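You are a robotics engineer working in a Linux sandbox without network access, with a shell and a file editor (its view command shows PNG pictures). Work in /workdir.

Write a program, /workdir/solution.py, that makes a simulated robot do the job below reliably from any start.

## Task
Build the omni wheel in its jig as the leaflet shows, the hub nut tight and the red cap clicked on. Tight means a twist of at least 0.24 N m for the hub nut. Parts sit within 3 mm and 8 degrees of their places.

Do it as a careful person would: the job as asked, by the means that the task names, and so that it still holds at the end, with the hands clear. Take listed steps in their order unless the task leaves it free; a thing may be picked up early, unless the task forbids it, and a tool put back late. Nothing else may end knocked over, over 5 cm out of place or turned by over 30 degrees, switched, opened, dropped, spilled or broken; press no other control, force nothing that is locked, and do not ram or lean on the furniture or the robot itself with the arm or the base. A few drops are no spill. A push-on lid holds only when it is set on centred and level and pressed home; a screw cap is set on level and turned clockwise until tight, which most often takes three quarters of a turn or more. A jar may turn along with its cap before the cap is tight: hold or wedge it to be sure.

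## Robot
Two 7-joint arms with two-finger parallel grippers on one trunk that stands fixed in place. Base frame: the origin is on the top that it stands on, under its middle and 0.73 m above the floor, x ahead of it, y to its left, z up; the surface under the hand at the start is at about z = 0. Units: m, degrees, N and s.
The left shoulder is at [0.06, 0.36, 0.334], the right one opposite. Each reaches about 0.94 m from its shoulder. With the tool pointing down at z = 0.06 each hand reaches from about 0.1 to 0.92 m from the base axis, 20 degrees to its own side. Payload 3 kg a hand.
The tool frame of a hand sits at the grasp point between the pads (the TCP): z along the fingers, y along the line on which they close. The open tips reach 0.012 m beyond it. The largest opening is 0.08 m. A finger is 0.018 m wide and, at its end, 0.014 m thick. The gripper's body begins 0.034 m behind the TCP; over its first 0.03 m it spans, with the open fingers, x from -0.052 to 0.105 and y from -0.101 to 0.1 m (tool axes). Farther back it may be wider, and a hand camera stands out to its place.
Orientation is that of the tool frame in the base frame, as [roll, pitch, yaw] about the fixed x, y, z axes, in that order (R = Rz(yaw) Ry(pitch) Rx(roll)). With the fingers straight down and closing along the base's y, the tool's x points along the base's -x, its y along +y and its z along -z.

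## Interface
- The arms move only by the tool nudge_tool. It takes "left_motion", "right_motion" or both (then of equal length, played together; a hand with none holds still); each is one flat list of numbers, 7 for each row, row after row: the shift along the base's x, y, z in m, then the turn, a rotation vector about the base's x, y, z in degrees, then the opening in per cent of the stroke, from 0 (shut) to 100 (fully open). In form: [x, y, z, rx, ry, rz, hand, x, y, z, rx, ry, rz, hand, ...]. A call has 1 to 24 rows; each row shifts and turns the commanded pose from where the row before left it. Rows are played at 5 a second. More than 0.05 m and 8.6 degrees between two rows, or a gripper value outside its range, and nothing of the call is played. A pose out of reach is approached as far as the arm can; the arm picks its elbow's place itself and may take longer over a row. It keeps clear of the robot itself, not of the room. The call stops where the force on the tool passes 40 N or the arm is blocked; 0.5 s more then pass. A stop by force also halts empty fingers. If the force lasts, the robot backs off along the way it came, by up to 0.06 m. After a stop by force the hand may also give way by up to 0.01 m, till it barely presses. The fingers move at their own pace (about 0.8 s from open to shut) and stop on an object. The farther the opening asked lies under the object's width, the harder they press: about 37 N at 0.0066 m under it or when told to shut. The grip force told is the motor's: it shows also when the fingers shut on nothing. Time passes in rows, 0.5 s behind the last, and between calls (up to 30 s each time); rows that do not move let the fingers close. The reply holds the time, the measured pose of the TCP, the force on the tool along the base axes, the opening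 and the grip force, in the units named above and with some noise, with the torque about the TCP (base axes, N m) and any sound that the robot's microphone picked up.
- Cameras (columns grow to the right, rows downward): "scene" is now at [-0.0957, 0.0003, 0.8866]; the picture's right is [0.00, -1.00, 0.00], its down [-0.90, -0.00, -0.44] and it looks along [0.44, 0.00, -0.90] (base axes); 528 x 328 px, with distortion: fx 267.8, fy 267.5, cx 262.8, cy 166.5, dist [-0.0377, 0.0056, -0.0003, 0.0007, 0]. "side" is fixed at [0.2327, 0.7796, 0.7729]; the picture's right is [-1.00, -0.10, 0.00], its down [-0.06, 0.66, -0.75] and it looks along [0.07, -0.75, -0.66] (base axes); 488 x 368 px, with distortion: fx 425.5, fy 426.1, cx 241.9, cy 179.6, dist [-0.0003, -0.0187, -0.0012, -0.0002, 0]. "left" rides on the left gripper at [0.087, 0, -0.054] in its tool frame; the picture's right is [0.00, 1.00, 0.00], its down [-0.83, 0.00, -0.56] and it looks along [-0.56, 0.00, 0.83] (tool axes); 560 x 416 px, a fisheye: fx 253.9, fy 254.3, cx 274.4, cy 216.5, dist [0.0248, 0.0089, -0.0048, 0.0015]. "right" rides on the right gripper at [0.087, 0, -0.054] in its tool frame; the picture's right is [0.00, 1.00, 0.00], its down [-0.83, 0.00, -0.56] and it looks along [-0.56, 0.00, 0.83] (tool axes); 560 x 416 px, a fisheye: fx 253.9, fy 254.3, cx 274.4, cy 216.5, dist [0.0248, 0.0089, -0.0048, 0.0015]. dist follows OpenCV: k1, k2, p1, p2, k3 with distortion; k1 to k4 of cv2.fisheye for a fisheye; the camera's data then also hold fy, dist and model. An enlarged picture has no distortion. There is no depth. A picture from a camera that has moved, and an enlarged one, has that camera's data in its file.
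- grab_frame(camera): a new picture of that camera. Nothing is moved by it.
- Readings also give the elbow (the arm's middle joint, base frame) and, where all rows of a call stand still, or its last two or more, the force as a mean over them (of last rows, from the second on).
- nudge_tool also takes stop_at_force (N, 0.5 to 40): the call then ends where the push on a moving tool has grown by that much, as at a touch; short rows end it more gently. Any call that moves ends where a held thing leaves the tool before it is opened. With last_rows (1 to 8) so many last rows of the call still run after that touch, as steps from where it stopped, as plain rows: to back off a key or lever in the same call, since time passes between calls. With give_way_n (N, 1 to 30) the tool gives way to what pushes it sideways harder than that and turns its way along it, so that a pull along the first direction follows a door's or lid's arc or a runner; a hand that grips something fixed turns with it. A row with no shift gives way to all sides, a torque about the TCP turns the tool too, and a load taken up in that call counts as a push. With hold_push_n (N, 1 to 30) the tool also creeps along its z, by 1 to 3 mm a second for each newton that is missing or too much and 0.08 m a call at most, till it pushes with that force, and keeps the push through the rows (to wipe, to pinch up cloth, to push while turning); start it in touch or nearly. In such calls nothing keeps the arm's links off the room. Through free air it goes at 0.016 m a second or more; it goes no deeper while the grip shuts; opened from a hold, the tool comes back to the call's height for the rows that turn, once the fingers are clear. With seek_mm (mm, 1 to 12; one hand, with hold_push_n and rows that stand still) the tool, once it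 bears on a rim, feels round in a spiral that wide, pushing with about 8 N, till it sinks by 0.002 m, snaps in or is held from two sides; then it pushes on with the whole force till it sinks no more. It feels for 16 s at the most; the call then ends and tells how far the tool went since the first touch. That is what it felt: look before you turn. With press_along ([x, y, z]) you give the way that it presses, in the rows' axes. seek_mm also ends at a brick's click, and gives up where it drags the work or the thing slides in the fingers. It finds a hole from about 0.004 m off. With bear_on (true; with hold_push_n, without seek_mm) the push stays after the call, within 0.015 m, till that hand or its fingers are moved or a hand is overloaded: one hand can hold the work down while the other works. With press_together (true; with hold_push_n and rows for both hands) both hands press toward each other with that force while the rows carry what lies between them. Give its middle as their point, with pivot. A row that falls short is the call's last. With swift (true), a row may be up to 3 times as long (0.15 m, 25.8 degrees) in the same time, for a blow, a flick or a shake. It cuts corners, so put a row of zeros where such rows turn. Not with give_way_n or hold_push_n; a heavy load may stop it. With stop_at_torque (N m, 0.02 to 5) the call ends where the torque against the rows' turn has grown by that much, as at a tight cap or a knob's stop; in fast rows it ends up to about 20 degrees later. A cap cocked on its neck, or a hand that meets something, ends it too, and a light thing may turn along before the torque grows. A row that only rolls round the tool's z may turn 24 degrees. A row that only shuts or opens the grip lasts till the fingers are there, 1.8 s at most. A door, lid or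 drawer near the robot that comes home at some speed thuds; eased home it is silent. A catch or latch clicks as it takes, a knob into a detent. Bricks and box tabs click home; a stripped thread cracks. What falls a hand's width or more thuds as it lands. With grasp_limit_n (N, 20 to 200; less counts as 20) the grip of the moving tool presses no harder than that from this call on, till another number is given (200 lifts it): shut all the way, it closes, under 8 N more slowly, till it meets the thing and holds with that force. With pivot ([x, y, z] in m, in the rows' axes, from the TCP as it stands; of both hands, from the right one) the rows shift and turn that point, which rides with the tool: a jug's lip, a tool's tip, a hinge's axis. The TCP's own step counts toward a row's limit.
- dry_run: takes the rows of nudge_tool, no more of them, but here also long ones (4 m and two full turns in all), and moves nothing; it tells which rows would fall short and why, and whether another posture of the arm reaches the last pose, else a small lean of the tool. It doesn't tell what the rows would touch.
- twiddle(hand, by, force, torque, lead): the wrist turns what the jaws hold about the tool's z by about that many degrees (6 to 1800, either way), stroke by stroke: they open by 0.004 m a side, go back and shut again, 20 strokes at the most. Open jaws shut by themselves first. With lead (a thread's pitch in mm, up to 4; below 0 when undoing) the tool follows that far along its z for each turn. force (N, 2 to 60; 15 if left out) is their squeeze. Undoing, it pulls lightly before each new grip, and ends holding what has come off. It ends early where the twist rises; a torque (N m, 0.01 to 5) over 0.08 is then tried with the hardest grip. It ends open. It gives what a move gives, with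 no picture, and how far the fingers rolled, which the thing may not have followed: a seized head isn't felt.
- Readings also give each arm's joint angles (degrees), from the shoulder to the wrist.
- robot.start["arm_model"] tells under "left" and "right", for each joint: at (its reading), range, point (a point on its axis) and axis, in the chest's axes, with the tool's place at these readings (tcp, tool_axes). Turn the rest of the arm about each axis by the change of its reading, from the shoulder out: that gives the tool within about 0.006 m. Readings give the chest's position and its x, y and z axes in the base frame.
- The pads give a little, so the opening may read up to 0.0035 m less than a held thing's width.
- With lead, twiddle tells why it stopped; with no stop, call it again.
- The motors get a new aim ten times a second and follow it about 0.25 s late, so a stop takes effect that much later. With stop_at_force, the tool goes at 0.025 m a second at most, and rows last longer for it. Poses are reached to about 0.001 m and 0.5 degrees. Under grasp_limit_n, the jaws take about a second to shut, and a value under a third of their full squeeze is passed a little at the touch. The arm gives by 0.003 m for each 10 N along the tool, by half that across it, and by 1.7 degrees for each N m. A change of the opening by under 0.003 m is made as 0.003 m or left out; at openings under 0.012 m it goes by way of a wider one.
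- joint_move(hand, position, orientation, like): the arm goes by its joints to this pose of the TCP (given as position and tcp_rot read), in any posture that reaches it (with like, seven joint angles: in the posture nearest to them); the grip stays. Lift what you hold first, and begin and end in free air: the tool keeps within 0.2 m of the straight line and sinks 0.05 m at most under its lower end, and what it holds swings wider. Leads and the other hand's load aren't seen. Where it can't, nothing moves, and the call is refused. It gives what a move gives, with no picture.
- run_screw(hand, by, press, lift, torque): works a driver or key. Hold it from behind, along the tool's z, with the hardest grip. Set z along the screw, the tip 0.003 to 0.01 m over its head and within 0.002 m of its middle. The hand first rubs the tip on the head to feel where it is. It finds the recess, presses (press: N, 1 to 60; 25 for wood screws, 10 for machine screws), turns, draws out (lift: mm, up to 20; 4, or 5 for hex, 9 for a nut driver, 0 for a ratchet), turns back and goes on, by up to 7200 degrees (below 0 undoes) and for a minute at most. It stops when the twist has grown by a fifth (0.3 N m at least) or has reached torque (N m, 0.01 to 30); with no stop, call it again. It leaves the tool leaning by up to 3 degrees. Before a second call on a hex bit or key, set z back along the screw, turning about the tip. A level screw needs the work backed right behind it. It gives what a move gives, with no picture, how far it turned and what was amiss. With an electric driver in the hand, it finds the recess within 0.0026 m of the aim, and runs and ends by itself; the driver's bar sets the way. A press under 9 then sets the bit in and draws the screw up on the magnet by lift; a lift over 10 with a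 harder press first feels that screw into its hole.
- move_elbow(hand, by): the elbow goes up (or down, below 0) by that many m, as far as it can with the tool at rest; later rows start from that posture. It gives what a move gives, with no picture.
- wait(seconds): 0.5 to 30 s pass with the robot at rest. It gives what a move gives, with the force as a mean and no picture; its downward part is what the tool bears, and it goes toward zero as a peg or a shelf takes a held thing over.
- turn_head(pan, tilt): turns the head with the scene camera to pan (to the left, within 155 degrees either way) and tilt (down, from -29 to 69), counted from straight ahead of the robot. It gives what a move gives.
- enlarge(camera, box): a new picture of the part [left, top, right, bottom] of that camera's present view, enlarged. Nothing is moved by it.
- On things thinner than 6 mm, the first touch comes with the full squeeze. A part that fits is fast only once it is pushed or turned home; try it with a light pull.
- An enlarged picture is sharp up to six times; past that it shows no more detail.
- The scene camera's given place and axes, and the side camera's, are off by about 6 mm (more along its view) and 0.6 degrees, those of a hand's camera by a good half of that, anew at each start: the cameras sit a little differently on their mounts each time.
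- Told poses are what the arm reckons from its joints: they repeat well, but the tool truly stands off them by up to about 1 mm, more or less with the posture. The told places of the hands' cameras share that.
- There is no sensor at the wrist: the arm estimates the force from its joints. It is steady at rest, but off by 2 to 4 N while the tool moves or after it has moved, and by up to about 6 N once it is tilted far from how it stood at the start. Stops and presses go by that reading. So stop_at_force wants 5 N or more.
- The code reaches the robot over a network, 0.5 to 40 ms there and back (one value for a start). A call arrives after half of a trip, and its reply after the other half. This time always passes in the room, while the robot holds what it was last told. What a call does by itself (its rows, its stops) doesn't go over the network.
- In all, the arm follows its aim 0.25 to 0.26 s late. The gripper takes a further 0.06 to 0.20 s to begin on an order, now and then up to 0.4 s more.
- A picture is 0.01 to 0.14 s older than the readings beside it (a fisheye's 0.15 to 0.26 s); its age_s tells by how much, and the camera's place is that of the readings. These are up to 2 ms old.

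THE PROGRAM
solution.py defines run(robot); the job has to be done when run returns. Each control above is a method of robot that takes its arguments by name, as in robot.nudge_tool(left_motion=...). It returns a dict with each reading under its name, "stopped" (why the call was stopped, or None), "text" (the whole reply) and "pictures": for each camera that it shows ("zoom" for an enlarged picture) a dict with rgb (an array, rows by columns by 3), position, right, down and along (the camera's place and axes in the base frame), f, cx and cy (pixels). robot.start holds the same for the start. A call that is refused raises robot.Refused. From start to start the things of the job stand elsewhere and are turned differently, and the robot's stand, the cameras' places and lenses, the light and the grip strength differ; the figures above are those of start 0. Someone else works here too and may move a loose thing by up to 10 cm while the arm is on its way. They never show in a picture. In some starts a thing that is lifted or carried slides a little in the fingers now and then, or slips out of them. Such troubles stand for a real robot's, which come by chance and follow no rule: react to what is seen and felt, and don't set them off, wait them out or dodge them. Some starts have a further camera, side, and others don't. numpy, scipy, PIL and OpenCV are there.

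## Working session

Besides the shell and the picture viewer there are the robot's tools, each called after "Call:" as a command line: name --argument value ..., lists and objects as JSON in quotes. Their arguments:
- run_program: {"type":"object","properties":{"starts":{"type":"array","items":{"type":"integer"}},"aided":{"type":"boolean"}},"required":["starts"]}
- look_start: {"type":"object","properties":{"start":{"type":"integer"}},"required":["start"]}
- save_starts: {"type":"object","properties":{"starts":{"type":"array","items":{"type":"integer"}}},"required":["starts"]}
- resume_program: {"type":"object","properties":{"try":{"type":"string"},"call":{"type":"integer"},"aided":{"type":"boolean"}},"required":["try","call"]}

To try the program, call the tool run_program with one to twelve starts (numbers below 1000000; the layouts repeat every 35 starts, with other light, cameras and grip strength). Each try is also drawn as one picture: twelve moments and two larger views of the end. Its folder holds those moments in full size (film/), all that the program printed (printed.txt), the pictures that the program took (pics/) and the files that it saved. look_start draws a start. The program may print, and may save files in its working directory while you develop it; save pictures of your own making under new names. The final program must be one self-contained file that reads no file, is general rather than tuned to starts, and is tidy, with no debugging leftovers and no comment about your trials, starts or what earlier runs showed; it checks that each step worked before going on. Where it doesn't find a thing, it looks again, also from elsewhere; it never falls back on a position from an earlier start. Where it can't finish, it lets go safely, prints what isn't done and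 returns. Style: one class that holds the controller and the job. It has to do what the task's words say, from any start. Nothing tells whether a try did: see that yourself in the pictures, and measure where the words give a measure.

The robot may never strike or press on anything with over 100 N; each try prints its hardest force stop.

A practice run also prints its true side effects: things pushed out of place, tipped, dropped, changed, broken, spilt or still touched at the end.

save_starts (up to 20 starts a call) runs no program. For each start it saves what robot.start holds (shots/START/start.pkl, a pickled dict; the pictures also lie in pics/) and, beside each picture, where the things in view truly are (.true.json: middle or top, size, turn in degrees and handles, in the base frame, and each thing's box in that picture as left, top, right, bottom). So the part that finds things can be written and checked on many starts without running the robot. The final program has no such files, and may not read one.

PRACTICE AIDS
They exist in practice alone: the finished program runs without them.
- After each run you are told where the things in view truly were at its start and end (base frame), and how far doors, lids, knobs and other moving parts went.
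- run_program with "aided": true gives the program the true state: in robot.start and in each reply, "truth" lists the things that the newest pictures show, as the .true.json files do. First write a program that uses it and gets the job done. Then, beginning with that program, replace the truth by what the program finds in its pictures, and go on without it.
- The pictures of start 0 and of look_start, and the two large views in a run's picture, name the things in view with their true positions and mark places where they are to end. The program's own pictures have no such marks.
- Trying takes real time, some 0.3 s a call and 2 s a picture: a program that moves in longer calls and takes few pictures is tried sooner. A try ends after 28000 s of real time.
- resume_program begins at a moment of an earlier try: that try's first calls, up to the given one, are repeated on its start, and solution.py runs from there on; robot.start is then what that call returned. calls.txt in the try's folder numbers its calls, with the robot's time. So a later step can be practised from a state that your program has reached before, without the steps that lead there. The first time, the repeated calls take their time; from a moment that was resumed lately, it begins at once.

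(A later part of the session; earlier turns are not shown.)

```bash
cd /workdir && for s in 289; do echo "== $s"; grep -vE 'hits|via|dump' runs/039_start$s/log.txt | cut -c1-200 | sed -n 20,120p; done
```

```text
== 289
 111.1    see jig (330.6 100.1 -0.1 | -0.0 -0.1 -0.2) off [0.4 0.1 -0.1 -0 -0.1 0.1] score 0.77 cover 0.84
 115.8      stopped: stopped in row 5 (right hand): touch
 115.8    peck 0 height 7.26 err [-0.6 0.8] [0.5 -0.5 -0.5]
 116.8    see hub (330.2 100.8 15.0 | 0.1 -0.0 -0.4) off [0.2 -0.1 -0.1 0 0 0] score 0.81 cover 0.95
 119.4      stopped: stopped in row 2 (right hand): touch
 119.4    peck 1 height 8.48 err [0.9 0.7] [0.7 -0.3 -0.6]
 120.4    see hub (331.4 100.6 16.3 | 0.1 -0.1 -0.5) off [-0 -0.2 -0.1 -0 0 0] score 0.81 cover 0.97
 124.1      stopped: stopped in row 6 (right hand): touch
 124.1    peck 2 height 0.26 err [-0.4 0.4] [1.6 -1.1 0.4]
 127.3    see hub (330.0 100.4 8.2 | 0.2 -0.1 0.4) off [-0.5 0.3 0.3 0.2 0 0.6] score 0.75 cover 0.93
 127.3 pick nut right (358.0 -220.4 14.0 | -180.0 -0.0 150.5) [25.1 2.5 0 168 -0 9.5 54.6] 0.76
 133.8    see nut (351.8 -225.7 0.0 | 0.0 0.0 0.5) off [-6.3 -5.2 0 0 0 0] score 0.11 cover 1.00
 139.5 pick nut left (294.2 -153.2 14.0 | 180.0 0.0 135.0) [65.5 27.3 -0 123.8 0 28.9 20.5] 1.02
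 158.8    see nut (294.9 -152.5 0.6 | -0.0 -0.0 0.0) off [0.8 0.7 0.6 -0 -0 -0] score 0.83 cover 1.00
 158.8       rests 70/0.83/up1.0 70/0.82/up1.0 -5/0.37/up0.0 -10/0.31/up-0.8 -14/0.28/up-0.8 -15/0.31/up-0.0
 165.1    see nut (295.1 -152.2 0.8 | -0.0 -0.0 -45.0) off [-0.1 0.3 0.3 -0 -0 -0] score 0.74 cover 1.00
 166.3    gap 34.20 43.70
 174.7      SOUND heard: thud thud
 177.5 TEST DROP nut
 177.5 LOST nut (294.8 -153.1 129.3 | -179.9 -48.0 134.8)
 177.5 pick nut left (294.9 -152.5 14.6 | 180.0 0.0 135.0) [65.4 27.1 -0 123.9 -0 28.9 20.4] 1.00
 184.1    see nut (298.2 -152.0 1.3 | -0.7 -1.8 -45.0) off [2 2.7 0.7 -0.7 -1.8 -0] score 0.12 cover 1.00
 184.1       rests -46/0.12/up1.0 -24/0.13/up-0.8 -27/0.09/up-0.8 -33/0.14/up-0.8 -33/0.13/up-0.8 -35/0.11/up-0.8
 238.9 pick nut right (62.6 -692.7 22.7 | -180.0 30.0 -60.9) [-84.8 9.5 -0 149 -15.3 50.3 -191.1] 9.46
 249.7      stopped: stopped (right hand): the force on the tool passed its limit at 40 N (the readings are from after the stop); the commanded pose is now the measured one
 251.9      stopped: stopped (right hand): the force on the tool passed its limit at 40 N (the readings are from after the stop); the commanded pose is now the measured one
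 253.6      stopped: stopped (right hand): the force on the tool passed its limit at 53 N (the readings are from after the stop); the commanded pose is now the measured one
 255.3      stopped: stopped (right hand): the force on the tool passed its limit at 46 N (the readings are from after the stop); the commanded pose is now the measured one
 257.9      stopped: stopped (right hand): the force on the tool passed its limit at 40 N (the readings are from after the stop); the commanded pose is now the measured one
 260.3      stopped: stopped (right hand): the force on the tool passed its limit at 40 N (the readings are from after the stop); the commanded pose is now the measured one
 262.1      stopped: stopped (right hand): the force on the tool passed its limit at 43 N (the readings are from after the stop); the commanded pose is now the measured one
 263.9      stopped: stopped (right hand): the force on the tool passed its limit at 40 N (the readings are from after the stop); the commanded pose is now the measured one
 265.9      stopped: stopped (right hand): the force on the tool passed its limit at 40 N (the readings are from after the stop); the commanded pose is now the measured one
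 265.9      NO WAY right [-78.8 3.7 -6.1 149.1 -13.4 53.9 -193.1] [-84.8 9.5 -0 149 -15.3 50.3 -191.1]
 265.9 pick nut right (56.9 -682.4 15.0 | 180.0 0.0 -150.9) [-90.6 1.5 0 169.2 -0 9.3 -119.6] 11.08
 272.8      other posture right [-90.6 1.5 0 169.2 -0 9.3 -119.6] [-77.3 1.7 -12.4 170.3 -0.2 7 -121.6]
 273.7      off aim (56.9 -682.4 75.0 | 180.0 0.0 -150.9) (60.3 -678.0 73.2 | -179.5 -0.9 -148.2) ut the tool's z of: [240.0, -90.0]
chest position: [-0.0, 0.0, 0.3341]
chest axes: [[1.0, 0.0, 0.0], [0.0, 1.0, 0.0], [0.0, 0.0, 1.0]]
head pan, tilt: [-0.1, 64.0]
stops so far: 9, the hardest at 53 N
 274.7    see nut (56.6 -671.9 15.1 | 87.8 44.9 34.9) off [5.2 1.6 1.1 -6.3 4.1 0.1] score 0.16 cover 1.00
 274.7       rests -34/0.16/up0.0 -24/0.13/up-0.8 -28/0.16/up-0.8 -32/0.15/up0.0 -35/0.16/up0.0 -37/0.16/up0.0
 277.5      stopped: stopped (right hand): the force on the tool passed its limit at 40 N (the readings are from after the stop); the commanded pose is now the measured one
 278.6      stopped: stopped (right hand): the force on the tool passed its limit at 43 N (the readings are from after the stop); the commanded pose is now the measured one
 280.9      stopped: stopped (right hand): the force on the tool passed its limit at 40 N (the readings are from after the stop); the commanded pose is now the measured one
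 281.8      stopped: stopped (right hand): the force on the tool passed its limit at 40 N (the readings are from after the stop); the commanded pose is now the measured one
 282.7      stopped: stopped (right hand): the force on the tool passed its limit at 42 N (the readings are from after the stop); the commanded pose is now the measured one
 283.6      stopped: stopped (right hand): the force on the tool passed its limit at 42 N (the readings are from after the stop); the commanded pose is now the measured one
 284.5      stopped: stopped (right hand): the force on the tool passed its limit at 46 N (the readings are from after the stop); the commanded pose is now the measured one
 285.6      stopped: stopped (right hand): the force on the tool passed its limit at 40 N (the readings are from after the stop); the commanded pose is now the measured one
 286.5      stopped: stopped (right hand): the force on the tool passed its limit at 40 N (the readings are from after the stop); the commanded pose is now the measured one
 286.5      NO WAY right [-70.9 -3.4 -7.6 168.8 -1.9 11 -108.9] [42.2 -27.6 -0 161.8 2.2 25.9 -4.6]
 287.4      stopped: stopped (right hand): the force on the tool passed its limit at 40 N (the readings are from after the stop); the commanded pose is now the measured one
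 288.3      stopped: stopped (right hand): the force on the tool passed its limit at 40 N (the readings are from after the stop); the commanded pose is now the measured one
 324.9 pick nut right (228.7 -35.9 22.7 | 180.0 26.0 94.9) [48.5 11.7 17.3 145.8 -21.1 48.3 -191] 9.93
 353.6    see nut (241.3 -49.6 20.2 | -179.5 80.2 -85.4) off [-2.5 -11.3 13.6 0.7 9.8 -0] score 0.17 cover 0.91
 353.6       rests -34/0.17/up-0.2 -5/0.27/up-0.8 -7/0.27/up-0.8 -8/0.32/up0.0 -8/0.26/up-0.0 -8/0.28/up-0.8
 370.1 pick nut left (153.4 -43.9 17.9 | 180.0 -32.0 79.8) [72.5 21.1 8 131 -15.1 59.7 -8] 13.19
 399.3    see nut (169.7 -32.4 21.1 | 3.9 77.0 -104.3) off [-3.4 14 -3.7 8 -13 -0] score 0.31 cover 0.85
 399.3       rests -10/0.31/up0.2 -3/0.35/up-0.0 -3/0.35/up-0.0 -7/0.30/up-0.8 -7/0.28/up-0.8 -9/0.25/up-0.8
 507.3 pick nut right (359.2 20.0 15.0 | 180.0 0.0 -87.8) [51.8 18.2 -0 140.1 0 21.7 -40.4] 10.09
 533.3    see nut (375.4 15.8 23.7 | 6.2 80.0 86.5) off [-6.1 -16 5.7 11.8 -10 0.1] score 0.16 cover 1.00
 533.3       rests -33/0.16/up0.2 -25/0.18/up-0.8 -29/0.17/up0.0 -29/0.13/up-0.8 -29/0.14/up-0.8 -29/0.17/up0.0
 538.7 pick nut right (269.3 -75.8 15.0 | 180.0 0.0 -8.2) [53.6 4.7 -0 163.9 0 11.4 -118.1] 12.92
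 550.5    see nut (275.3 -76.1 20.4 | -179.7 41.4 -8.2) off [0.1 -0.6 0.7 0.3 -4.4 -0] score 0.82 cover 1.00
 550.5       rests 37/0.82/up-0.7 28/0.72/up-0.8 22/0.60/up-0.8 22/0.59/up-0.8 14/0.52/up-0.8 -11/0.31/up-0.8
 555.8      stopped: stopped in row 4 (right hand): the force on the tool passed its limit at 40 N (the readings are from after the stop); the commanded pose is now the measured one
 557.1 pick nut right (268.6 -75.0 14.9 | 180.0 -4.4 171.3) [41.1 5 12.9 162.4 11 15 52] 13.15
 569.6    see nut (276.0 -76.0 21.8 | -178.9 40.3 -8.2) off [-0.5 -0.2 -1.6 0.8 1.2 -0] score 0.78 cover 0.82
 569.6       rests 49/0.78/up-0.8 4/0.43/up-0.8 3/0.43/up-0.8 -4/0.35/up0.0 -6/0.31/up0.0 -8/0.32/up-1.0
 575.3      stopped: stopped in row 4 (right hand): touch
 576.4 pick nut left (269.4 -74.9 16.2 | 180.0 -3.3 170.1) [57.1 18.4 6.4 139 1.5 24.7 52] 13.19
 589.8    see nut (276.2 -76.0 22.3 | -179.1 39.8 -8.2) off [-0.2 -0.1 -0.4 -0.2 0.5 0] score 0.76 cover 0.80
 589.8       rests 46/0.76/up-0.8 -1/0.39/up-0.8 -2/0.38/up-0.8 -6/0.34/up0.0 -10/0.24/up-0.8 -10/0.30/up-0.8
 596.3    see nut (275.5 -76.7 22.4 | -179.7 40.5 -9.9) off [-0.4 0.8 0.3 0.5 -0.7 0] score 0.67 cover 0.37
 597.3      stopped: stopped in row 1 (left hand): the force on the tool passed its limit at 40 N (the readings are from after the stop); the commanded pose is now the measured one
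 597.3    gap 43.70 0.00
 599.5 pick cap left (352.1 -42.1 14.0 | -180.0 -0.0 -179.5) [54 19.8 0 137.5 -0 22.7 54.5] 5.11
 607.2    see cap (352.6 -41.5 0.3 | -0.0 0.0 0.5) off [0.5 0.6 0.3 -0 0 0] score 0.68 cover 1.00
 612.0    see cap (352.2 -41.4 0.8 | -0.0 0.0 0.5) off [-0.3 0.1 0.5 -0 0 0] score 0.68 cover 1.00
 613.0    gap 24.90 44.00
 621.1      SOUND heard: thud thud
 623.9 TEST DROP cap
 623.9 LOST cap (352.5 -41.5 129.3 | 179.8 -55.0 -179.3)
 623.9 pick cap left (352.6 -41.5 14.3 | -180.0 -0.0 150.5) [53.8 19.7 0.1 137.5 -0 22.7 24.4] 5.41
 633.7    see cap (340.1 -49.1 -3.4 | 3.2 2.6 0.6) off [-12.5 -7.6 -3.7 3.2 2.6 0] score 0.12 cover 1.00
 633.7       rests -27/0.12/up1.0 -19/0.14/up-0.0 -26/0.14/up1.0 -27/0.12/up-0.0 -28/0.12/up0.0 -28/0.11/up0.0
 644.4 pick cap right (307.3 -42.1 14.0 | -180.0 -0.0 -135.0) [52.1 10 -0 155.1 0 14.9 7.1] 5.55
 670.6    see cap (307.6 -41.3 -0.2 | -0.7 1.2 -0.0) off [0.3 0.8 -0.2 -0.7 1.2 -0] score 0.78 cover 1.00
 670.6       rests 37/0.78/up1.0 24/0.65/up1.0 8/0.46/up-1.0 -12/0.32/up0.0 -14/0.26/up-0.0 -14/0.21/up0.0
 676.1    see cap (307.6 -41.3 0.6 | -0.1 0.9 45.0) off [0 -0 0.8 -0.4 -0.5 -0] score 0.74 cover 1.00
 678.0    gap 25.20 44.10
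 681.4    see cap (306.8 -41.5 60.7 | 0.2 1.0 45.1) off [-0.5 0.4 0.6 0 -0.3 0] score 0.76 cover 0.87
 681.4 set down cap (360.0 -40.0 0.0 | 0.0 0.0 0.0) [46.8 13.7 -0 148.6 0 17.8 1.8] 0.10
 684.2    see cap (359.6 -40.1 60.6 | -0.1 -0.1 44.7) off [0.1 -0.6 -0.2 -0.3 0.1 0] score 0.75 cover 0.86
 689.4      stopped: stopped in row 12 (right hand): touch
 691.6 pick cap right (360.0 -40.0 14.0 | -180.0 0.0 -135.3) [46.8 13.7 -0 148.6 0 17.8 2.2] 7.07
 698.5    see cap (361.0 -39.8 -0.2 | 0.0 0.0 44.7) off [0.8 -0.6 -0.2 0 0 -0] score 0.67 cover 1.00
 703.2    see cap (360.8 -39.6 0.2 | -0.0 -0.0 44.7) off [-0 0.3 0.4 -0 -0 -0] score 0.59 cover 1.00
 704.2    gap 25.20 43.80
```

View /workdir/runs/039_start281/film.png

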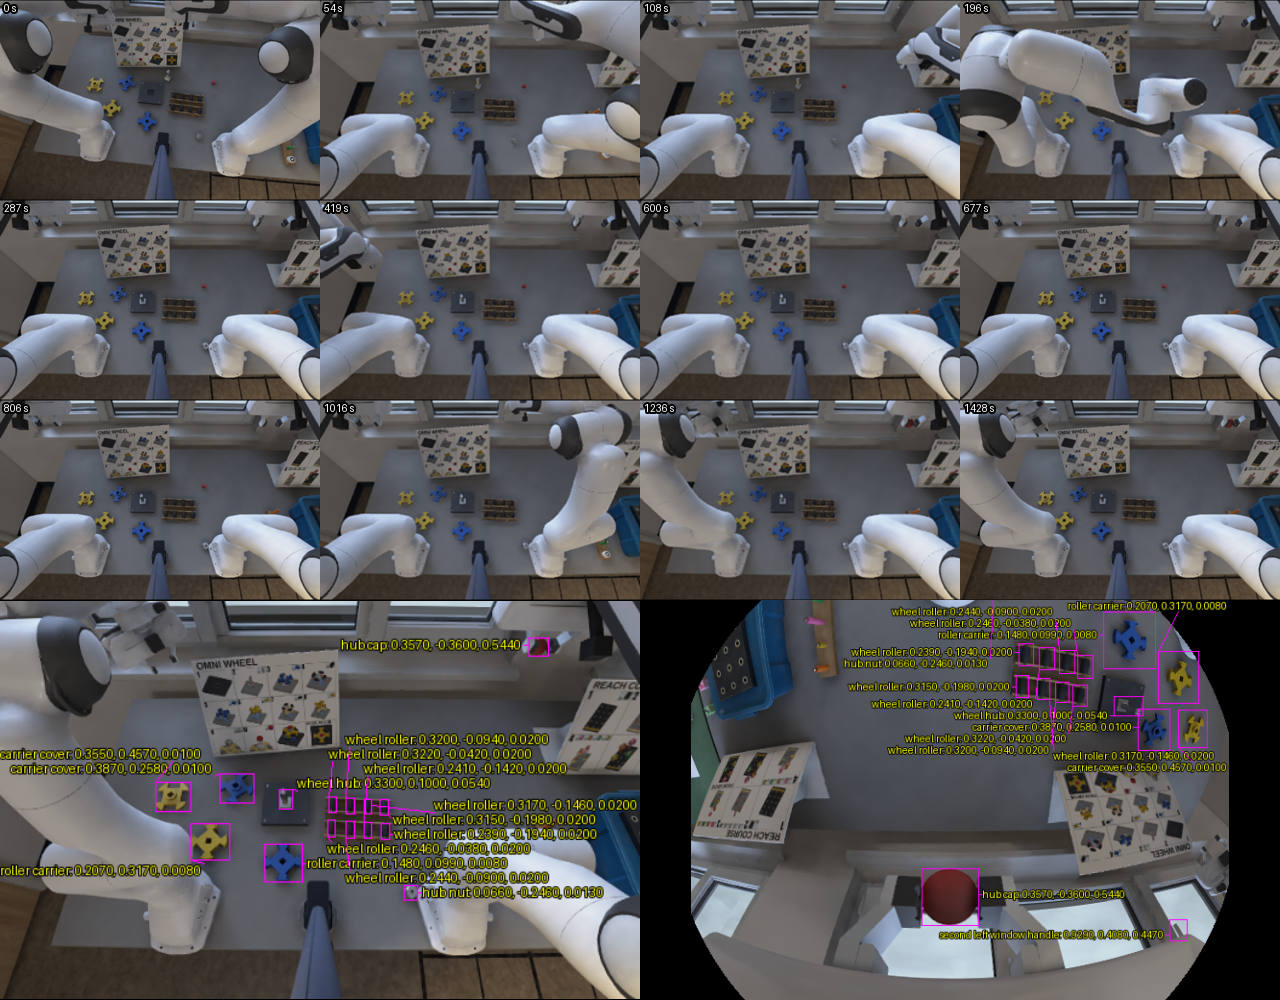

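```bash
cd /workdir && ls runs/039_start281/plan_{196,206,439}.jpg runs/039_start281/v0* runs/039_start289/plan_* | head -60; cat src/c_vision.py
```

```text
runs/039_start281/plan_196.jpg
runs/039_start281/plan_206.jpg
runs/039_start281/plan_439.jpg
runs/039_start281/v001_30_jig.jpg
runs/039_start281/v002_34_jig.jpg
runs/039_start281/v003_40_jig.jpg
runs/039_start281/v004_45_jig.jpg
runs/039_start281/v005_59_jig.jpg
runs/039_start281/v006_63_jig.jpg
runs/039_start281/v007_69_jig.jpg
runs/039_start281/v008_73_jig.jpg
runs/039_start281/v009_128_hub.jpg
runs/039_start281/v010_132_hub.jpg
runs/039_start281/v011_139_hub.jpg
runs/039_start281/v012_139_jig.jpg
runs/039_start281/v013_147_hub.jpg
runs/039_start281/v014_159_nut.jpg
runs/039_start281/v015_164_nut.jpg
runs/039_start281/v016_184_nut.jpg
runs/039_start281/v017_184_rest.jpg
runs/039_start281/v018_478_nut.jpg
runs/039_start281/v019_478_rest.jpg
runs/039_start281/v020_573_nut.jpg
runs/039_start281/v021_573_rest.jpg
runs/039_start281/v022_849_cap.jpg
runs/039_start281/v023_854_cap.jpg
runs/039_start289/plan_139.jpg
runs/039_start289/plan_188.jpg
runs/039_start289/plan_196.jpg
runs/039_start289/plan_220.jpg
runs/039_start289/plan_238.jpg
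runs/039_start289/plan_296.jpg
runs/039_start289/plan_317.jpg
runs/039_start289/plan_324.jpg
runs/039_start289/plan_359.jpg
runs/039_start289/plan_370.jpg
runs/039_start289/plan_404.jpg
runs/039_start289/plan_412.jpg
runs/039_start289/plan_433.jpg
runs/039_start289/plan_451.jpg
runs/039_start289/plan_458.jpg
runs/039_start289/plan_483.jpg
runs/039_start289/plan_499.jpg
runs/039_start289/plan_507.jpg
runs/039_start289/plan_538.jpg
runs/039_start289/plan_637.jpg
runs/039_start289/plan_644.jpg
runs/039_start289/plan_7.jpg
runs/039_start289/plan_83.jpg
# ------------------------------------------------------------------ pictures

HUES = {"red": 0, "blue": 128, "yellow": -80}


def told_camera(data):
    axes = Rotation.from_matrix(np.stack([data[k] for k in ("right", "down", "along")], 1))
    return frame(data["position"], axes.as_matrix())


def make_view(lens, camera):
    """A camera at a pose; the lens is the data that comes with its pictures."""
    return Record(lens=lens, camera=camera, size=np.array(lens["rgb"].shape[1::-1]))


def make_picture(lens, camera, grain=None):
    """A view with its picture. Its maps tell for eight directions how clearly an edge runs that way."""
    picture = make_view(lens, camera)
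    picture.smooth = cv2.GaussianBlur(lens["rgb"].astype(np.float32), (0, 0), 0.9)
    steps = np.linalg.norm(picture.smooth[::3, 2:] - picture.smooth[::3, :-2], axis=2)
    picture.grain = grain or max(float(np.median(np.append(steps[steps > 0], 0))) / 2, 0.3)
    gx, gy = (cv2.Sobel(picture.smooth, cv2.CV_32F, *order, scale=0.125) for order in ((1, 0), (0, 1)))
    xx, yy, xy = ((a * b).sum(2) for a, b in ((gx, gx), (gy, gy), (gx, gy)))
    angle, grid = np.arctan2(2 * xy, xx - yy) / 2, np.indices(xx.shape, np.float32)[::-1]
    uphill = np.array([np.cos(angle), np.sin(angle)])
    crest = np.all([xx + yy >= cv2.remap(xx + yy, *(grid + sign * uphill), cv2.INTER_LINEAR) for sign in (1, -1)], 0)
    xx, yy, xy = (cv2.GaussianBlur(one, (0, 0), 1.0) for one in (xx, yy, xy))
    scale = crest / (xx + yy + (2 * picture.grain) ** 2)
    picture.maps = [(255 * np.clip(((yy - xx) * np.cos(a) + 2 * xy * np.sin(a)) * scale, 0, 1) ** 2).astype(np.uint8)
                    for a in np.arange(8) * np.pi / 4]
    return picture


def widened(maps, radius):
    brush = cv2.getStructuringElement(cv2.MORPH_ELLIPSE, (2 * int(radius) + 1,) * 2)
    return [cv2.dilate(one, brush) for one in maps]


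def map_for(runs):
    """The edge map that each direction in a picture belongs to."""
    return np.rint(np.arctan2(-runs[:, 1], runs[:, 0]) * 8 / np.pi).astype(int) % 8


def project(view, points):
    local = carry(inverse(view.camera), points)
    x, y, z = local[..., 0], local[..., 1], local[..., 2]
    model, k = view.lens.get("model"), view.lens.get("dist")
    if model == "fisheye":
        r = np.hypot(x, y) + 1e-12
        t = np.arctan2(r, z)
        scale = t * (1 + t**2 * (k[0] + t**2 * (k[1] + t**2 * (k[2] + t**2 * k[3])))) / r
        x, y, seen = x * scale, y * scale, t < 1.08
    else:
        seen = z > 0.3 * np.hypot(x, y)
        x, y = x / np.where(seen, z, 1), y / np.where(seen, z, 1)
        if model == "radial":
            r2 = x * x + y * y
            scale = 1 + r2 * (k[0] + r2 * (k[1] + r2 * k[4]))
            x, y = (x * scale + 2 * k[2] * x * y + k[3] * (r2 + 2 * x * x),
                    y * scale + 2 * k[3] * x * y + k[2] * (r2 + 2 * y * y))
    f = view.lens["f"]
    pixels = np.stack([f * x + view.lens["cx"], view.lens.get("fy", f) * y + view.lens["cy"]], -1)
    return np.where(seen[..., None], pixels, -1e4)


def shows(view, pixels, border=3):
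    return ((pixels > border) & (pixels < view.size - 1 - border)).all(-1)


def sample(picture, pixels):
    """The colours at a two-dimensional array of pixels."""
    return cv2.remap(picture.smooth, pixels.astype(np.float32), None, cv2.INTER_CUBIC,
                     borderMode=cv2.BORDER_REPLICATE)


def edges_in(picture, shape, place, others=()):
    """The shape's visible edges in the picture: their pixels and directions, how they move with a
    twist of the shape, and the share of them that the other things leave to be seen."""
    eye = picture.camera[:3, 3]
    local, along = outline(shape, carry(inverse(place), eye))
    points = carry(place, local)
    pixels = project(picture, points)
    keep = shows(picture, pixels)
    for other, its_place in others:
        keep &= ~hidden_by(other, carry(inverse(its_place), points), carry(inverse(its_place), eye))
    local, along, points, pixels = local[keep], along[keep], points[keep], pixels[keep]
    flow = np.stack([project(picture, points + 1e-5 * axis) - pixels for axis in place[:3, :3].T], -1) / 1e-5
    tangent = unit(np.einsum("nij,nj->ni", flow, along))
    motion = np.concatenate([flow, np.cross(local[:, None], flow)], 2)
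    return pixels, tangent, motion, keep.sum() / max(len(keep), 1)


def colour_steps(picture, pixels, normal, reach):
    """The colour steps along each normal, shading apart: offsets, and strengths from 0 (no step) to 1."""
    offsets = np.arange(-reach - 1.5, reach + 1.6, 0.5)
    tangent = np.stack([normal[:, 1], -normal[:, 0]], 1)
    across = pixels[:, None] + offsets[:, None] * normal[:, None]
    profile = sum(sample(picture, across + k * tangent[:, None]) for k in (-3, -1.5, 0, 1.5, 3)) / 5
    rise = profile[:, 2:] - profile[:, :-2]
    slope = np.linalg.norm(rise - np.median(rise, axis=1, keepdims=True), axis=-1)
    before, here, after = slope[:, :-2], slope[:, 1:-1], slope[:, 2:]
    peak = (here > before) & (here >= after) & shows(picture, across[:, 2:-2])
    fine = np.where(peak, 0.25 * (after - before) / np.maximum(2 * here - before - after, 1e-6), 0)
    return offsets[2:-2] + fine, peak * here**2 / (here**2 + (3 * picture.grain) ** 2)


def search(picture, shape, place, span, others):
    """The best pose on a grid of twists within the span, from coarse to fine."""
    pixels, tangent, motion, _ = edges_in(picture, shape, place, others)
    free = np.flatnonzero(span)
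    if len(pixels) < 10 or not len(free):
        return place
    sway = np.sqrt((motion[..., free] ** 2).sum(1).mean(0)) * span[free]
    pitch = max(2.0, (np.prod(2 * np.maximum(sway, 2)) / 12000) ** (1 / len(free)))
    counts = np.ceil(sway / pitch).astype(int)
    grid = np.stack(np.meshgrid(*[np.linspace(-s, s, 2 * n + 1) for s, n in zip(span[free], counts)]), -1)
    grid = grid.reshape(-1, len(free))
    play = np.abs(motion) @ span
    low, high = np.clip([(pixels - play).min(0), (pixels + play).max(0) + 1], 0, picture.size - 1).astype(int)
    window = [one[low[1]:high[1] + 1, low[0]:high[0] + 1] for one in picture.maps]
    maps = np.array([cv2.GaussianBlur(one, (0, 0), pitch / 2) for one in widened(window, pitch / 2)])
    ways, support = map_for(tangent), []
    for twists in np.array_split(grid, len(grid) // 200 + 1):
        u, v = (np.clip(np.rint(pixels[:, k] + twists @ motion[:, k, free].T), low[k], high[k]).astype(int) - low[k]
                for k in (0, 1))
        support.extend(maps[ways, v, u].sum(1))
    place = twisted(place, grid[np.argmax(support)] @ np.eye(6)[free])
    return search(picture, shape, place, span * 0.4, others) if sway.max() > 15 else place


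def fit(picture, shape, prior, span, sigma=None, others=()):
    """Searches the span round the prior pose, then refines by robust least squares; sigma tells
    how far the pose may leave the prior. The score is the share of the visible edges that the
    picture bears out; the evidence counts the edges for the pose less those against it."""
    place = search(picture, shape, prior, span, others)
    firmness = 1 / np.maximum(span if sigma is None else sigma, 1e-6) ** 2
    for widths in ((2.5, 2.0, 1.5), (1.3, 1.0, 0.8, 0.8)):
        pixels, tangent, motion, cover = edges_in(picture, shape, place, others)
        if len(pixels) < 10:
            return Record(pose=prior, information=np.zeros((6, 6)), score=0.0, cover=0.0, evidence=-np.inf)
        normal = np.stack([-tangent[:, 1], tangent[:, 0]], 1)
        jacobian = np.einsum("ni,nij->nj", normal, motion)
        offsets, strength = colour_steps(picture, pixels, normal, 3 * np.ceil(widths[0]))
        twist, rows = np.zeros(6), np.arange(len(pixels))
        for width in widths:
            weight = strength * np.exp(-0.5 * ((offsets - (jacobian @ twist)[:, None]) / width) ** 2)
            best = weight.argmax(1)
            weighted = jacobian.T * weight[rows, best] / 4
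            information = weighted @ jacobian
            twist = np.linalg.solve(information + np.diag(firmness),
                                    weighted @ offsets[rows, best] + firmness * twist_between(place, prior))
        place = twisted(place, twist)
    score = weight[rows, best].mean()
    return Record(pose=place, information=information, score=score, cover=cover, evidence=(score - 0.4) * len(rows))


def has_colour(picture, shape, place, colour):
    """Whether the picture shows a colour within the shape, judged against the table's. Glare may
    leave little of a colour, but does not change its hue."""
    inner = shape.middle + (shape.points - shape.middle) * (0.7, 0.7, 1)
    own = sample(picture, project(picture, carry(place, inner))[None])[0]
    red, green, blue = np.log((own.clip(0) + 4) / (picture.usual + 4)).T
    tints = {name: (red - green + 1j * (blue - green)) / np.exp(1j * hue * DEG) for name, hue in HUES.items()}
    strengths = {name: tint.real - np.abs(tint.imag) for name, tint in tints.items()}
    if colour in HUES:
        return np.percentile(strengths[colour], 70) > 0.12
    return max(map(np.median, strengths.values())) < 0.22 and (colour == "metal" or np.median(green) < -0.35)


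def make_plan(pictures, low, high, pitch):
    """One picture of the table between two corners, as if taken straight down from the same place."""
    eye = pictures[0].camera[:3, 3]
    x, y = np.meshgrid(np.arange(low[0], high[0], pitch), np.arange(high[1], low[1], -pitch))
    ground = np.stack([x, y, 0 * x], -1)
    total, weights = np.zeros(ground.shape, np.float32), np.zeros(x.shape, np.float32)
    for picture in pictures:
        pixels = project(picture, ground).astype(np.float32)
        weight = np.clip(np.minimum(pixels, picture.size - 1 - pixels).min(-1), 0, 20).astype(np.float32)
        total += weight[..., None] * cv2.remap(picture.lens["rgb"], pixels, None, cv2.INTER_LINEAR)
        weights += weight
    lens = {"rgb": total / np.maximum(weights, 1e-6)[..., None], "f": eye[2] / pitch,
            "cx": (eye[0] - low[0]) / pitch, "cy": (high[1] - eye[1]) / pitch}
    plan = make_picture(lens, frame(eye, spin(0, 180)), float(np.median([picture.grain for picture in pictures])))
    plan.open = cv2.erode((weights > 0).astype(np.uint8), np.ones((9, 9), np.uint8))
    plan.maps, plan.usual = [one * plan.open for one in plan.maps], np.median(plan.smooth[plan.open > 0], 0)
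    return plan


def rule_out(plan, points):
    """Marks what the hull of these points hides as no place to look for things."""
    points = points[points[:, 2] < 0.85 * plan.camera[2, 3]]
    pixels = project(plan, points)
    pixels = pixels[pixels[:, 0] > -1e4]
    if len(pixels) > 2:
        cv2.fillConvexPoly(plan.open, cv2.convexHull(pixels.astype(np.int32)), 0)


def hunt(plan, shape, rest, low, high, count):
    """The likeliest poses of a shape in a plan view, between two corners; rest is its pose
    before it is turned about z and shifted."""
    eye, pitch = plan.camera[:3, 3], plan.camera[2, 3] / plan.lens["f"]
    slack = np.clip(shape.radius / 20, 1.6 * pitch, 8 * MM)
    maps = np.array(widened(plan.maps, round(slack / pitch) + 1), np.int16)
    maps -= np.roll(maps, 4, axis=0) // 2
    sweep = np.linalg.norm((shape.points @ rest[:3, :3].T)[:, :2], axis=1).max()
    period = shape.period if is_level(rest) else 360
    yaws = np.linspace(0, period, int(period * DEG * sweep / (2 * slack)) + 1, endpoint=False)
    xs, ys = (np.arange(a, b, 1.5 * slack) for a, b in zip(low, high))
    fewest = 0.4 * min(160, len(shape.edges))
    scores = np.zeros((len(yaws), len(ys), len(xs)), np.float32)
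    blocks = [np.array_split(np.arange(len(v)), int(np.ptp(v) / (0.35 * eye[2])) + 1) for v in (ys, xs)]
    for (k, yaw), rows, columns in itertools.product(enumerate(yaws), *blocks):
        turned, middle = pose(yaw=yaw) @ rest, np.array([xs[columns].mean(), ys[rows].mean(), 0])
        own_eye = carry(inverse(turned), eye - middle)
        if shape.front is not None and shape.front @ unit(own_eye) < 0.05:
            continue
        points, along = outline(shape, own_eye, 160)
        points, along = carry(turned, points), along @ turned[:3, :3].T
        ways = map_for(project(plan, middle + points + MM * along) - project(plan, middle + points))
        zoom = plan.lens["f"] / np.maximum(eye[2] - points[:, 2:], 0.05)
        u = np.rint(plan.lens["cx"] + zoom * (xs[columns] + points[:, :1] - eye[0])).astype(int)
        v = np.rint(plan.lens["cy"] - zoom * (ys[rows] + points[:, 1:2] - eye[1])).astype(int)
        u, v = np.clip(u, 0, plan.size[0] - 1), np.clip(v, 0, plan.size[1] - 1)
        total = sum(maps[way][np.ix_(b, a)].astype(np.float32) for way, a, b in zip(ways, u, v))
        scores[k, rows[0]:rows[-1] + 1, columns[0]:columns[-1] + 1] = total / max(len(ways), fewest) / 255
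    spots = project(plan, np.stack(np.broadcast_arrays(xs, ys[:, None], rest[2, 3] + shape.middle[2]), -1))
    best = scores.max(0) * cv2.remap(plan.open, spots.astype(np.float32), None, cv2.INTER_NEAREST)
    span, found = np.array([2 * slack, 2 * slack, 0, 0, 0, 2 * slack / sweep * (period > 0)]), []
    while len(found) < count and best.max() > 0.1:
        row, column = np.unravel_index(best.argmax(), best.shape)
        place = pose(xs[column], ys[row], 0, yaws[scores[:, row, column].argmax()])
        seen = fit(plan, joined([(shape, rest)], period), place, span)
        found.append(Record(pose=seen.pose @ rest, score=(seen.score * seen.cover + best[row, column]) / 2))
        best[np.hypot(xs - xs[column], ys[:, None] - ys[row]) < min(shape.radius, 0.03)] = 0
    return sorted(found, key=lambda seen: -seen.score)


def box_round(view, points, margin):
    """The part of a camera's view that shows these points with a margin, or None."""
    corners = np.array(list(itertools.product((-margin, margin), repeat=3)))
    pixels = project(view, (points[:, None] + corners).reshape(-1, 3))
    pixels = pixels[pixels[:, 0] > -1e4]
    if not len(pixels):
        return None
    low, high = np.clip(pixels.min(0), 0, view.size), np.clip(pixels.max(0), 0, view.size)
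    return np.r_[low, high].astype(int) if (high - low).min() > 12 else None


def tiles_of(box, count):
    """Overlapping boxes that cover a box, count of them along each side."""
    size = (box[2:] - box[:2]) / count
    for corner in itertools.product(range(count), repeat=2):
        low = box[:2] + size * corner
        yield np.r_[np.maximum(low - 0.06 * size, box[:2]), np.minimum(low + 1.06 * size, box[2:])].astype(int)


def solve_mount(sightings, guess):
    """How a hand's camera is twisted on its mount and where the jig lies on the table, from
    sightings of the jig: the camera's told pose, the jig's pose in it, and the information.
    Also tells how many of the sightings agree with that."""
    weights = [np.linalg.cholesky(np.linalg.inv(np.linalg.inv(information + np.eye(6))
                                                + np.diag(spread(0.2, 0.2, 0.2, 0.05, 0.05, 0.05) ** 2))).T
               for _, _, information in sightings]

    def errors(p):
        jig = pose(p[6], p[7], 0, p[8])
        return np.concatenate([p[:6] / spread(3, 3, 6, 0.4, 0.4, 0.4)] + [
            weight @ twist_between(twisted(camera, p[:6]) @ seen, jig)
            for weight, (camera, seen, _) in zip(weights, sightings)])

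    p = least_squares(errors, np.r_[np.zeros(6), guess[:2, 3], yaw_of(guess)], x_scale="jac", loss="soft_l1").x
    print("   chi", np.abs(errors(p)[6:]).reshape(-1, 6).max(1).round(1), file=open("log.txt", "a"))  #DBG
    return p[:6], pose(p[6], p[7], 0, p[8]), (np.abs(errors(p)[6:]).reshape(-1, 6).max(1) < 5).sum()
```

```bash
cd /workdir && python3 - <<'E'
import cv2, numpy as np
ims=[cv2.imread(f'runs/039_start281/plan_{t}.jpg') for t in (206,266,439)]+[cv2.imread(f'runs/039_start289/plan_188.jpg')]
print([i.shape for i in ims])
H=620
ims=[cv2.resize(i,(int(i.shape[1]*H/i.shape[0]),H)) for i in ims]
a=np.hstack(ims[:2]); b=np.hstack(ims[2:]); w=max(a.shape[1],b.shape[1])
pad=lambda x: np.pad(x,((0,0),(0,w-x.shape[1]),(0,0)))
cv2.imwrite('tmp/v.jpg',np.vstack([pad(a),pad(b)]))
E
grep 'hits nut' runs/039_start289/log.txt | cut -c1-150; cat src/d_arm.py
```

```text
[(1176, 969, 3), (550, 880, 3), (550, 880, 3), (470, 620, 3)]
   7.9       hits nut 0.77(365 -224 -0 up1.0) 0.39(271 470 -0 up1.0) 0.39(80 307 0 up1.0)
 139.5       hits nut 0.71(294 -153 -0 up1.0) 0.42(55 -280 0 up1.0) 0.38(69 308 -0 up1.0)
 188.2       hits nut 0.50(258 -204 -178 up0.0) 0.45(261 -181 -158 up0.0) 0.42(208 -223 169 up-0.0)
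 196.3       hits nut 0.58(275 -76 -12 up-0.8) 0.57(63 298 -151 up-0.8) 0.55(279 10 -91 up-0.0)
 220.4       hits nut 0.57(-60 425 89 up-0.0) 0.54(1 422 -86 up-0.0) 0.53(44 425 129 up0.0)
 238.9       hits nut 0.66(52 -673 140 up-0.0) 0.55(29 -460 -106 up-0.0) 0.55(79 -696 -59 up-0.0)
 296.1       hits nut 0.59(63 298 -151 up-0.8) 0.58(275 -76 -11 up-0.8) 0.55(288 9 -103 up-0.0)
 317.3       hits nut 0.37(309 -71 -61 up-0.0) 0.34(318 -38 -176 up-0.0) 0.29(353 -290 -17 up-0.0)
 324.9       hits nut 0.61(231 -64 47 up0.0) 0.56(369 259 -102 up-0.8) 0.55(289 9 -80 up-0.0)
 359.4       hits nut 0.51(255 -136 -66 up-0.0) 0.46(258 -203 -178 up0.0) 0.45(261 -186 164 up0.0)
 370.1       hits nut 0.63(155 -34 42 up-0.0) 0.61(230 -64 6 up0.0) 0.56(371 258 -90 up-0.8)
 404.6       hits nut 0.52(258 -207 175 up0.0) 0.46(263 -177 175 up0.0) 0.44(209 -224 123 up-0.0)
 412.4       hits nut 0.55(368 260 -103 up-0.8) 0.55(288 9 -90 up-0.0) 0.54(319 9 -65 up-0.0)
 433.9       hits nut 0.63(-1 443 95 up-0.0) 0.58(33 428 -77 up-0.0) 0.56(57 432 143 up0.0)
 451.2       hits nut 0.36(310 -83 107 up0.0) 0.34(376 -65 -81 up-0.0) 0.30(317 -40 -134 up-0.0)
 458.9       hits nut 0.55(369 10 79 up0.0) 0.55(368 260 -103 up-0.8) 0.55(298 9 -86 up-0.0)
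 483.6       hits nut 0.61(-5 421 -54 up-0.0) 0.55(-28 437 93 up-0.0) 0.54(49 450 -117 up0.0)
 499.9       hits nut 0.37(310 -72 8 up-0.0) 0.35(304 -266 -7 up-0.0) 0.33(376 -65 -74 up-0.0)
 507.3       hits nut 0.58(360 10 83 up0.0) 0.56(371 258 -88 up-0.8) 0.54(303 9 -106 up-0.0)
 538.7       hits nut 0.79(276 -77 -8 up-0.8) 0.65(275 -77 180 up-1.0) 0.60(277 -73 -0 up1.0)
 644.4       hits nut 0.66(276 -77 -8 up-0.8) 0.54(291 9 -90 up-0.0) 0.52(346 9 168 up0.0)
# ------------------------------------------------------------------ the arms

MIRROR = {"left": np.array([1, -1, 1.0]), "right": np.ones(3)}
SHOULDER = np.array([0.06, -0.36, 0.334])
UPPER_ARM = np.array([0.0825, 0, 0.316])
FOREARM = np.array([-0.0825, 0, 0.384])
WRIST = np.array([-0.088, 0, 0.207])
LOWEST = np.array([-164, -99, -164, 6, -164, -33, -209.0])
HIGHEST = np.array([164, 99, 164, 174, 164, 179, 119.0])
PARKED = np.array([0, -45, 0, 125, 0, 100, 0.0])
DOWN = pose(pitch=180)
FINGERTIPS = np.array([(-9, 0, 12), (9, 0, 12)]) * MM

# Balls that fill each link, as x, y, z and radius from the joint before it.
UPPER_BALLS = np.array([(0, -0.07, 0, 0.06), (0, 0, 0, 0.06), (0, 0.07, 0, 0.06),
                        (0, 0, 0.07, 0.058), (0, 0, 0.14, 0.058), (0, 0, 0.21, 0.058)])
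FOREARM_BALLS = np.array([(0, -0.055, 0, 0.058), (0, 0, 0, 0.058), (0, 0.055, 0, 0.058),
                          (-0.0825, 0, 0.08, 0.058), (-0.0825, 0, 0.14, 0.058), (-0.0825, 0, 0.2, 0.06),
                          (-0.0825, 0, 0.27, 0.065), (-0.0825, 0, 0.33, 0.065)])
WRIST_BALLS = np.array([(0, -0.07, 0, 0.05), (0, 0, 0, 0.052), (0, 0.07, 0, 0.05),
                        (-0.088, 0, -0.035, 0.046), (-0.088, 0, 0.02, 0.048), (-0.088, 0, 0.075, 0.048)])
RADII = np.concatenate([UPPER_BALLS, FOREARM_BALLS, WRIST_BALLS])[:, 3]
UPPER, OUTER, FAR = slice(0, 6), slice(6, None), slice(13, None)


def forward(hand, joints):
    """The tool's poses and the centres of the arm's balls for postures."""
    q, mirror = np.moveaxis(np.asarray(joints, float), -1, 0), MIRROR[hand]
    lifted = spin(2, q[0]) @ spin(1, q[1])
    upper = lifted @ spin(2, q[2])
    fore = upper @ spin(1, q[3])
    last = fore @ spin(2, q[4]) @ spin(1, q[5])
    elbow = SHOULDER + upper @ UPPER_ARM
    wrist = elbow + fore @ FOREARM
    tool = np.zeros(q[0].shape + (4, 4))
    tool[..., :3, :3] = last @ spin(2, q[6]) * mirror * mirror[:, None]
    tool[..., :3, 3], tool[..., 3, 3] = (wrist + last @ WRIST) * mirror, 1
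    balls = [origin[..., None, :] + local[:, :3] @ np.swapaxes(axes, -1, -2) for origin, axes, local in
             ((SHOULDER, lifted, UPPER_BALLS), (elbow, fore, FOREARM_BALLS), (wrist, last, WRIST_BALLS))]
    return tool, np.concatenate(balls, -2) * mirror


def solve_arm(hand, tool, q7):
    """The four postures that reach a pose for each angle of the last joint (NaN where there is none)."""
    mirror = MIRROR[hand]
    last = tool[:3, :3] * mirror * mirror[:, None] @ spin(2, -q7)
    reach = tool[:3, 3] * mirror - last @ WRIST - SHOULDER
    a, b = np.linalg.norm(UPPER_ARM), np.linalg.norm(FOREARM)
    bend = np.arctan2(UPPER_ARM[0], UPPER_ARM[2]) - np.arctan2(FOREARM[0], FOREARM[2])
    found = []
    with np.errstate(invalid="ignore"):
        q4 = np.degrees(np.arccos(((reach**2).sum(1) - a * a - b * b) / (2 * a * b)) + bend)
        in_fore, in_last = UPPER_ARM @ spin(1, q4) + FOREARM, np.einsum("nji,nj->ni", last, reach)
        for flip in (1, -1):
            x = flip * np.sqrt(in_fore[:, 0] ** 2 - in_last[:, 1] ** 2)
            q5 = np.degrees(np.arctan2(-in_last[:, 1] / in_fore[:, 0], x / in_fore[:, 0]))
            q6 = (np.degrees(np.arctan2(x, in_fore[:, 2]) - np.arctan2(in_last[:, 0], in_last[:, 2])) + 90) % 360 - 90
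            upper = last @ spin(1, -q6) @ spin(2, -q5) @ spin(1, -q4)
            for lean in (1, -1):
                q1 = np.degrees(np.arctan2(lean * upper[:, 1, 2], lean * upper[:, 0, 2]))
                q2 = lean * np.degrees(np.arccos(upper[:, 2, 2]))
                q3 = np.degrees(np.arctan2(lean * upper[:, 2, 1], -lean * upper[:, 2, 0]))
                found.append(np.stack([q1, q2, q3, q4, q5, q6, q7], 1))
    return np.array(found)


def postures(hand, tool):
    """The postures within the joints' ranges that reach a pose, among them those with the elbow upright."""
    pitch = 3.0
    q7 = np.arange(LOWEST[6], HIGHEST[6], pitch)
    swept = solve_arm(hand, tool, q7)
    aside = np.sin(swept[::2, :, 1] * DEG) * np.sin(swept[::2, :, 2] * DEG)
    flip, k = np.nonzero(aside[:, :-1] * aside[:, 1:] < 0)
    upright = solve_arm(hand, tool, q7[k] + pitch * aside[flip, k] / (aside[flip, k] - aside[flip, k + 1]))
    found = np.concatenate([swept, upright], 1).reshape(-1, 7)
    return found[((found > LOWEST) & (found < HIGHEST)).all(1)]


def posture_above(hand, joints, height):
    """The posture nearest to this one that has the tool higher by so much, or else the same."""
    choice = postures(hand, raised(forward(hand, joints)[0], height)) if height > 0.01 else ()
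    return choice[np.abs(choice - joints).sum(1).argmin()] if len(choice) else joints


def hand_balls():
    """Balls that fill the hand and its camera, in the tool's frame."""
    palm = [(0, y, z, r) for z, r, half in ((-54, 21, 80), (-78, 26, 74)) for y in np.linspace(-half, half, 9)]
    box = [(-40, y, z, 13) for y in (-11, 11) for z in (-55, -72)]
    camera = [(x, y, z, 11) for x, z in ((80, -46), (95, -56), (93, -76), (76, -66)) for y in (-6, 6)]
    strut = [(60, 0, -88, 12), (40, 0, -105, 14)]
    return np.array(palm + box + camera + strut) * MM


def finger_balls(gap):
    finger = ((-3, 7, 5, 7), (3, 7, 5, 7), (0, 8, -5, 9), (0, 12, -16, 11), (0, 15, -27, 12))
    return np.array([(x, side * (gap / 2 / MM + y), z, r) for side in (1, -1) for x, y, z, r in finger]) * MM


def from_segment(points, a, b):
    a, b = np.array(a), np.array(b)
    share = np.clip((points - a) @ (b - a) / ((b - a) @ (b - a)), 0, 1)
    return np.linalg.norm(points - a - share[..., None] * (b - a), axis=-1)


def from_trunk(points):
    """The distance from the robot's fixed parts: the arms' feet and columns, and the mast."""
    x, y, z = points[..., 0], np.abs(points[..., 1]), points[..., 2]
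    return np.min([outside(np.hypot(x - np.clip(x, -0.05, 0.063), y - 0.354) - 0.1, z - 0.15),
                   outside(np.hypot(x - 0.06, y - 0.36) - 0.069, z - 0.334),
                   outside(np.hypot(x, y) - 0.052, z - 0.06),
                   outside(np.abs(x + 0.02) - 0.09, y - 0.03, np.abs(z - 0.1) - 0.025),
                   from_segment(points, (0, 0, 0.1), (-0.1, 0, 0.9)) - 0.022], 0)


def between_balls(centres, radii, other_centres, other_radii):
    gaps = np.linalg.norm(centres[..., :, None, :] - other_centres[..., None, :, :], axis=-1)
    return (gaps - radii[:, None] - other_radii).min((-1, -2))


def awkwardness(joints):
    """How poor postures are: near a joint's end, the elbow swung aside, or the wrist turned over."""
    room = np.minimum(joints - LOWEST, HIGHEST - joints)
    return ((np.maximum(0, 1 - room / [25, 15, 25, 9, 12, 12, 25]) ** 2).sum(-1) * 6
            + (joints[..., 2] / 50) ** 2 + np.abs(joints[..., 4]) / 60 + (joints[..., 0] / 110) ** 4)
```

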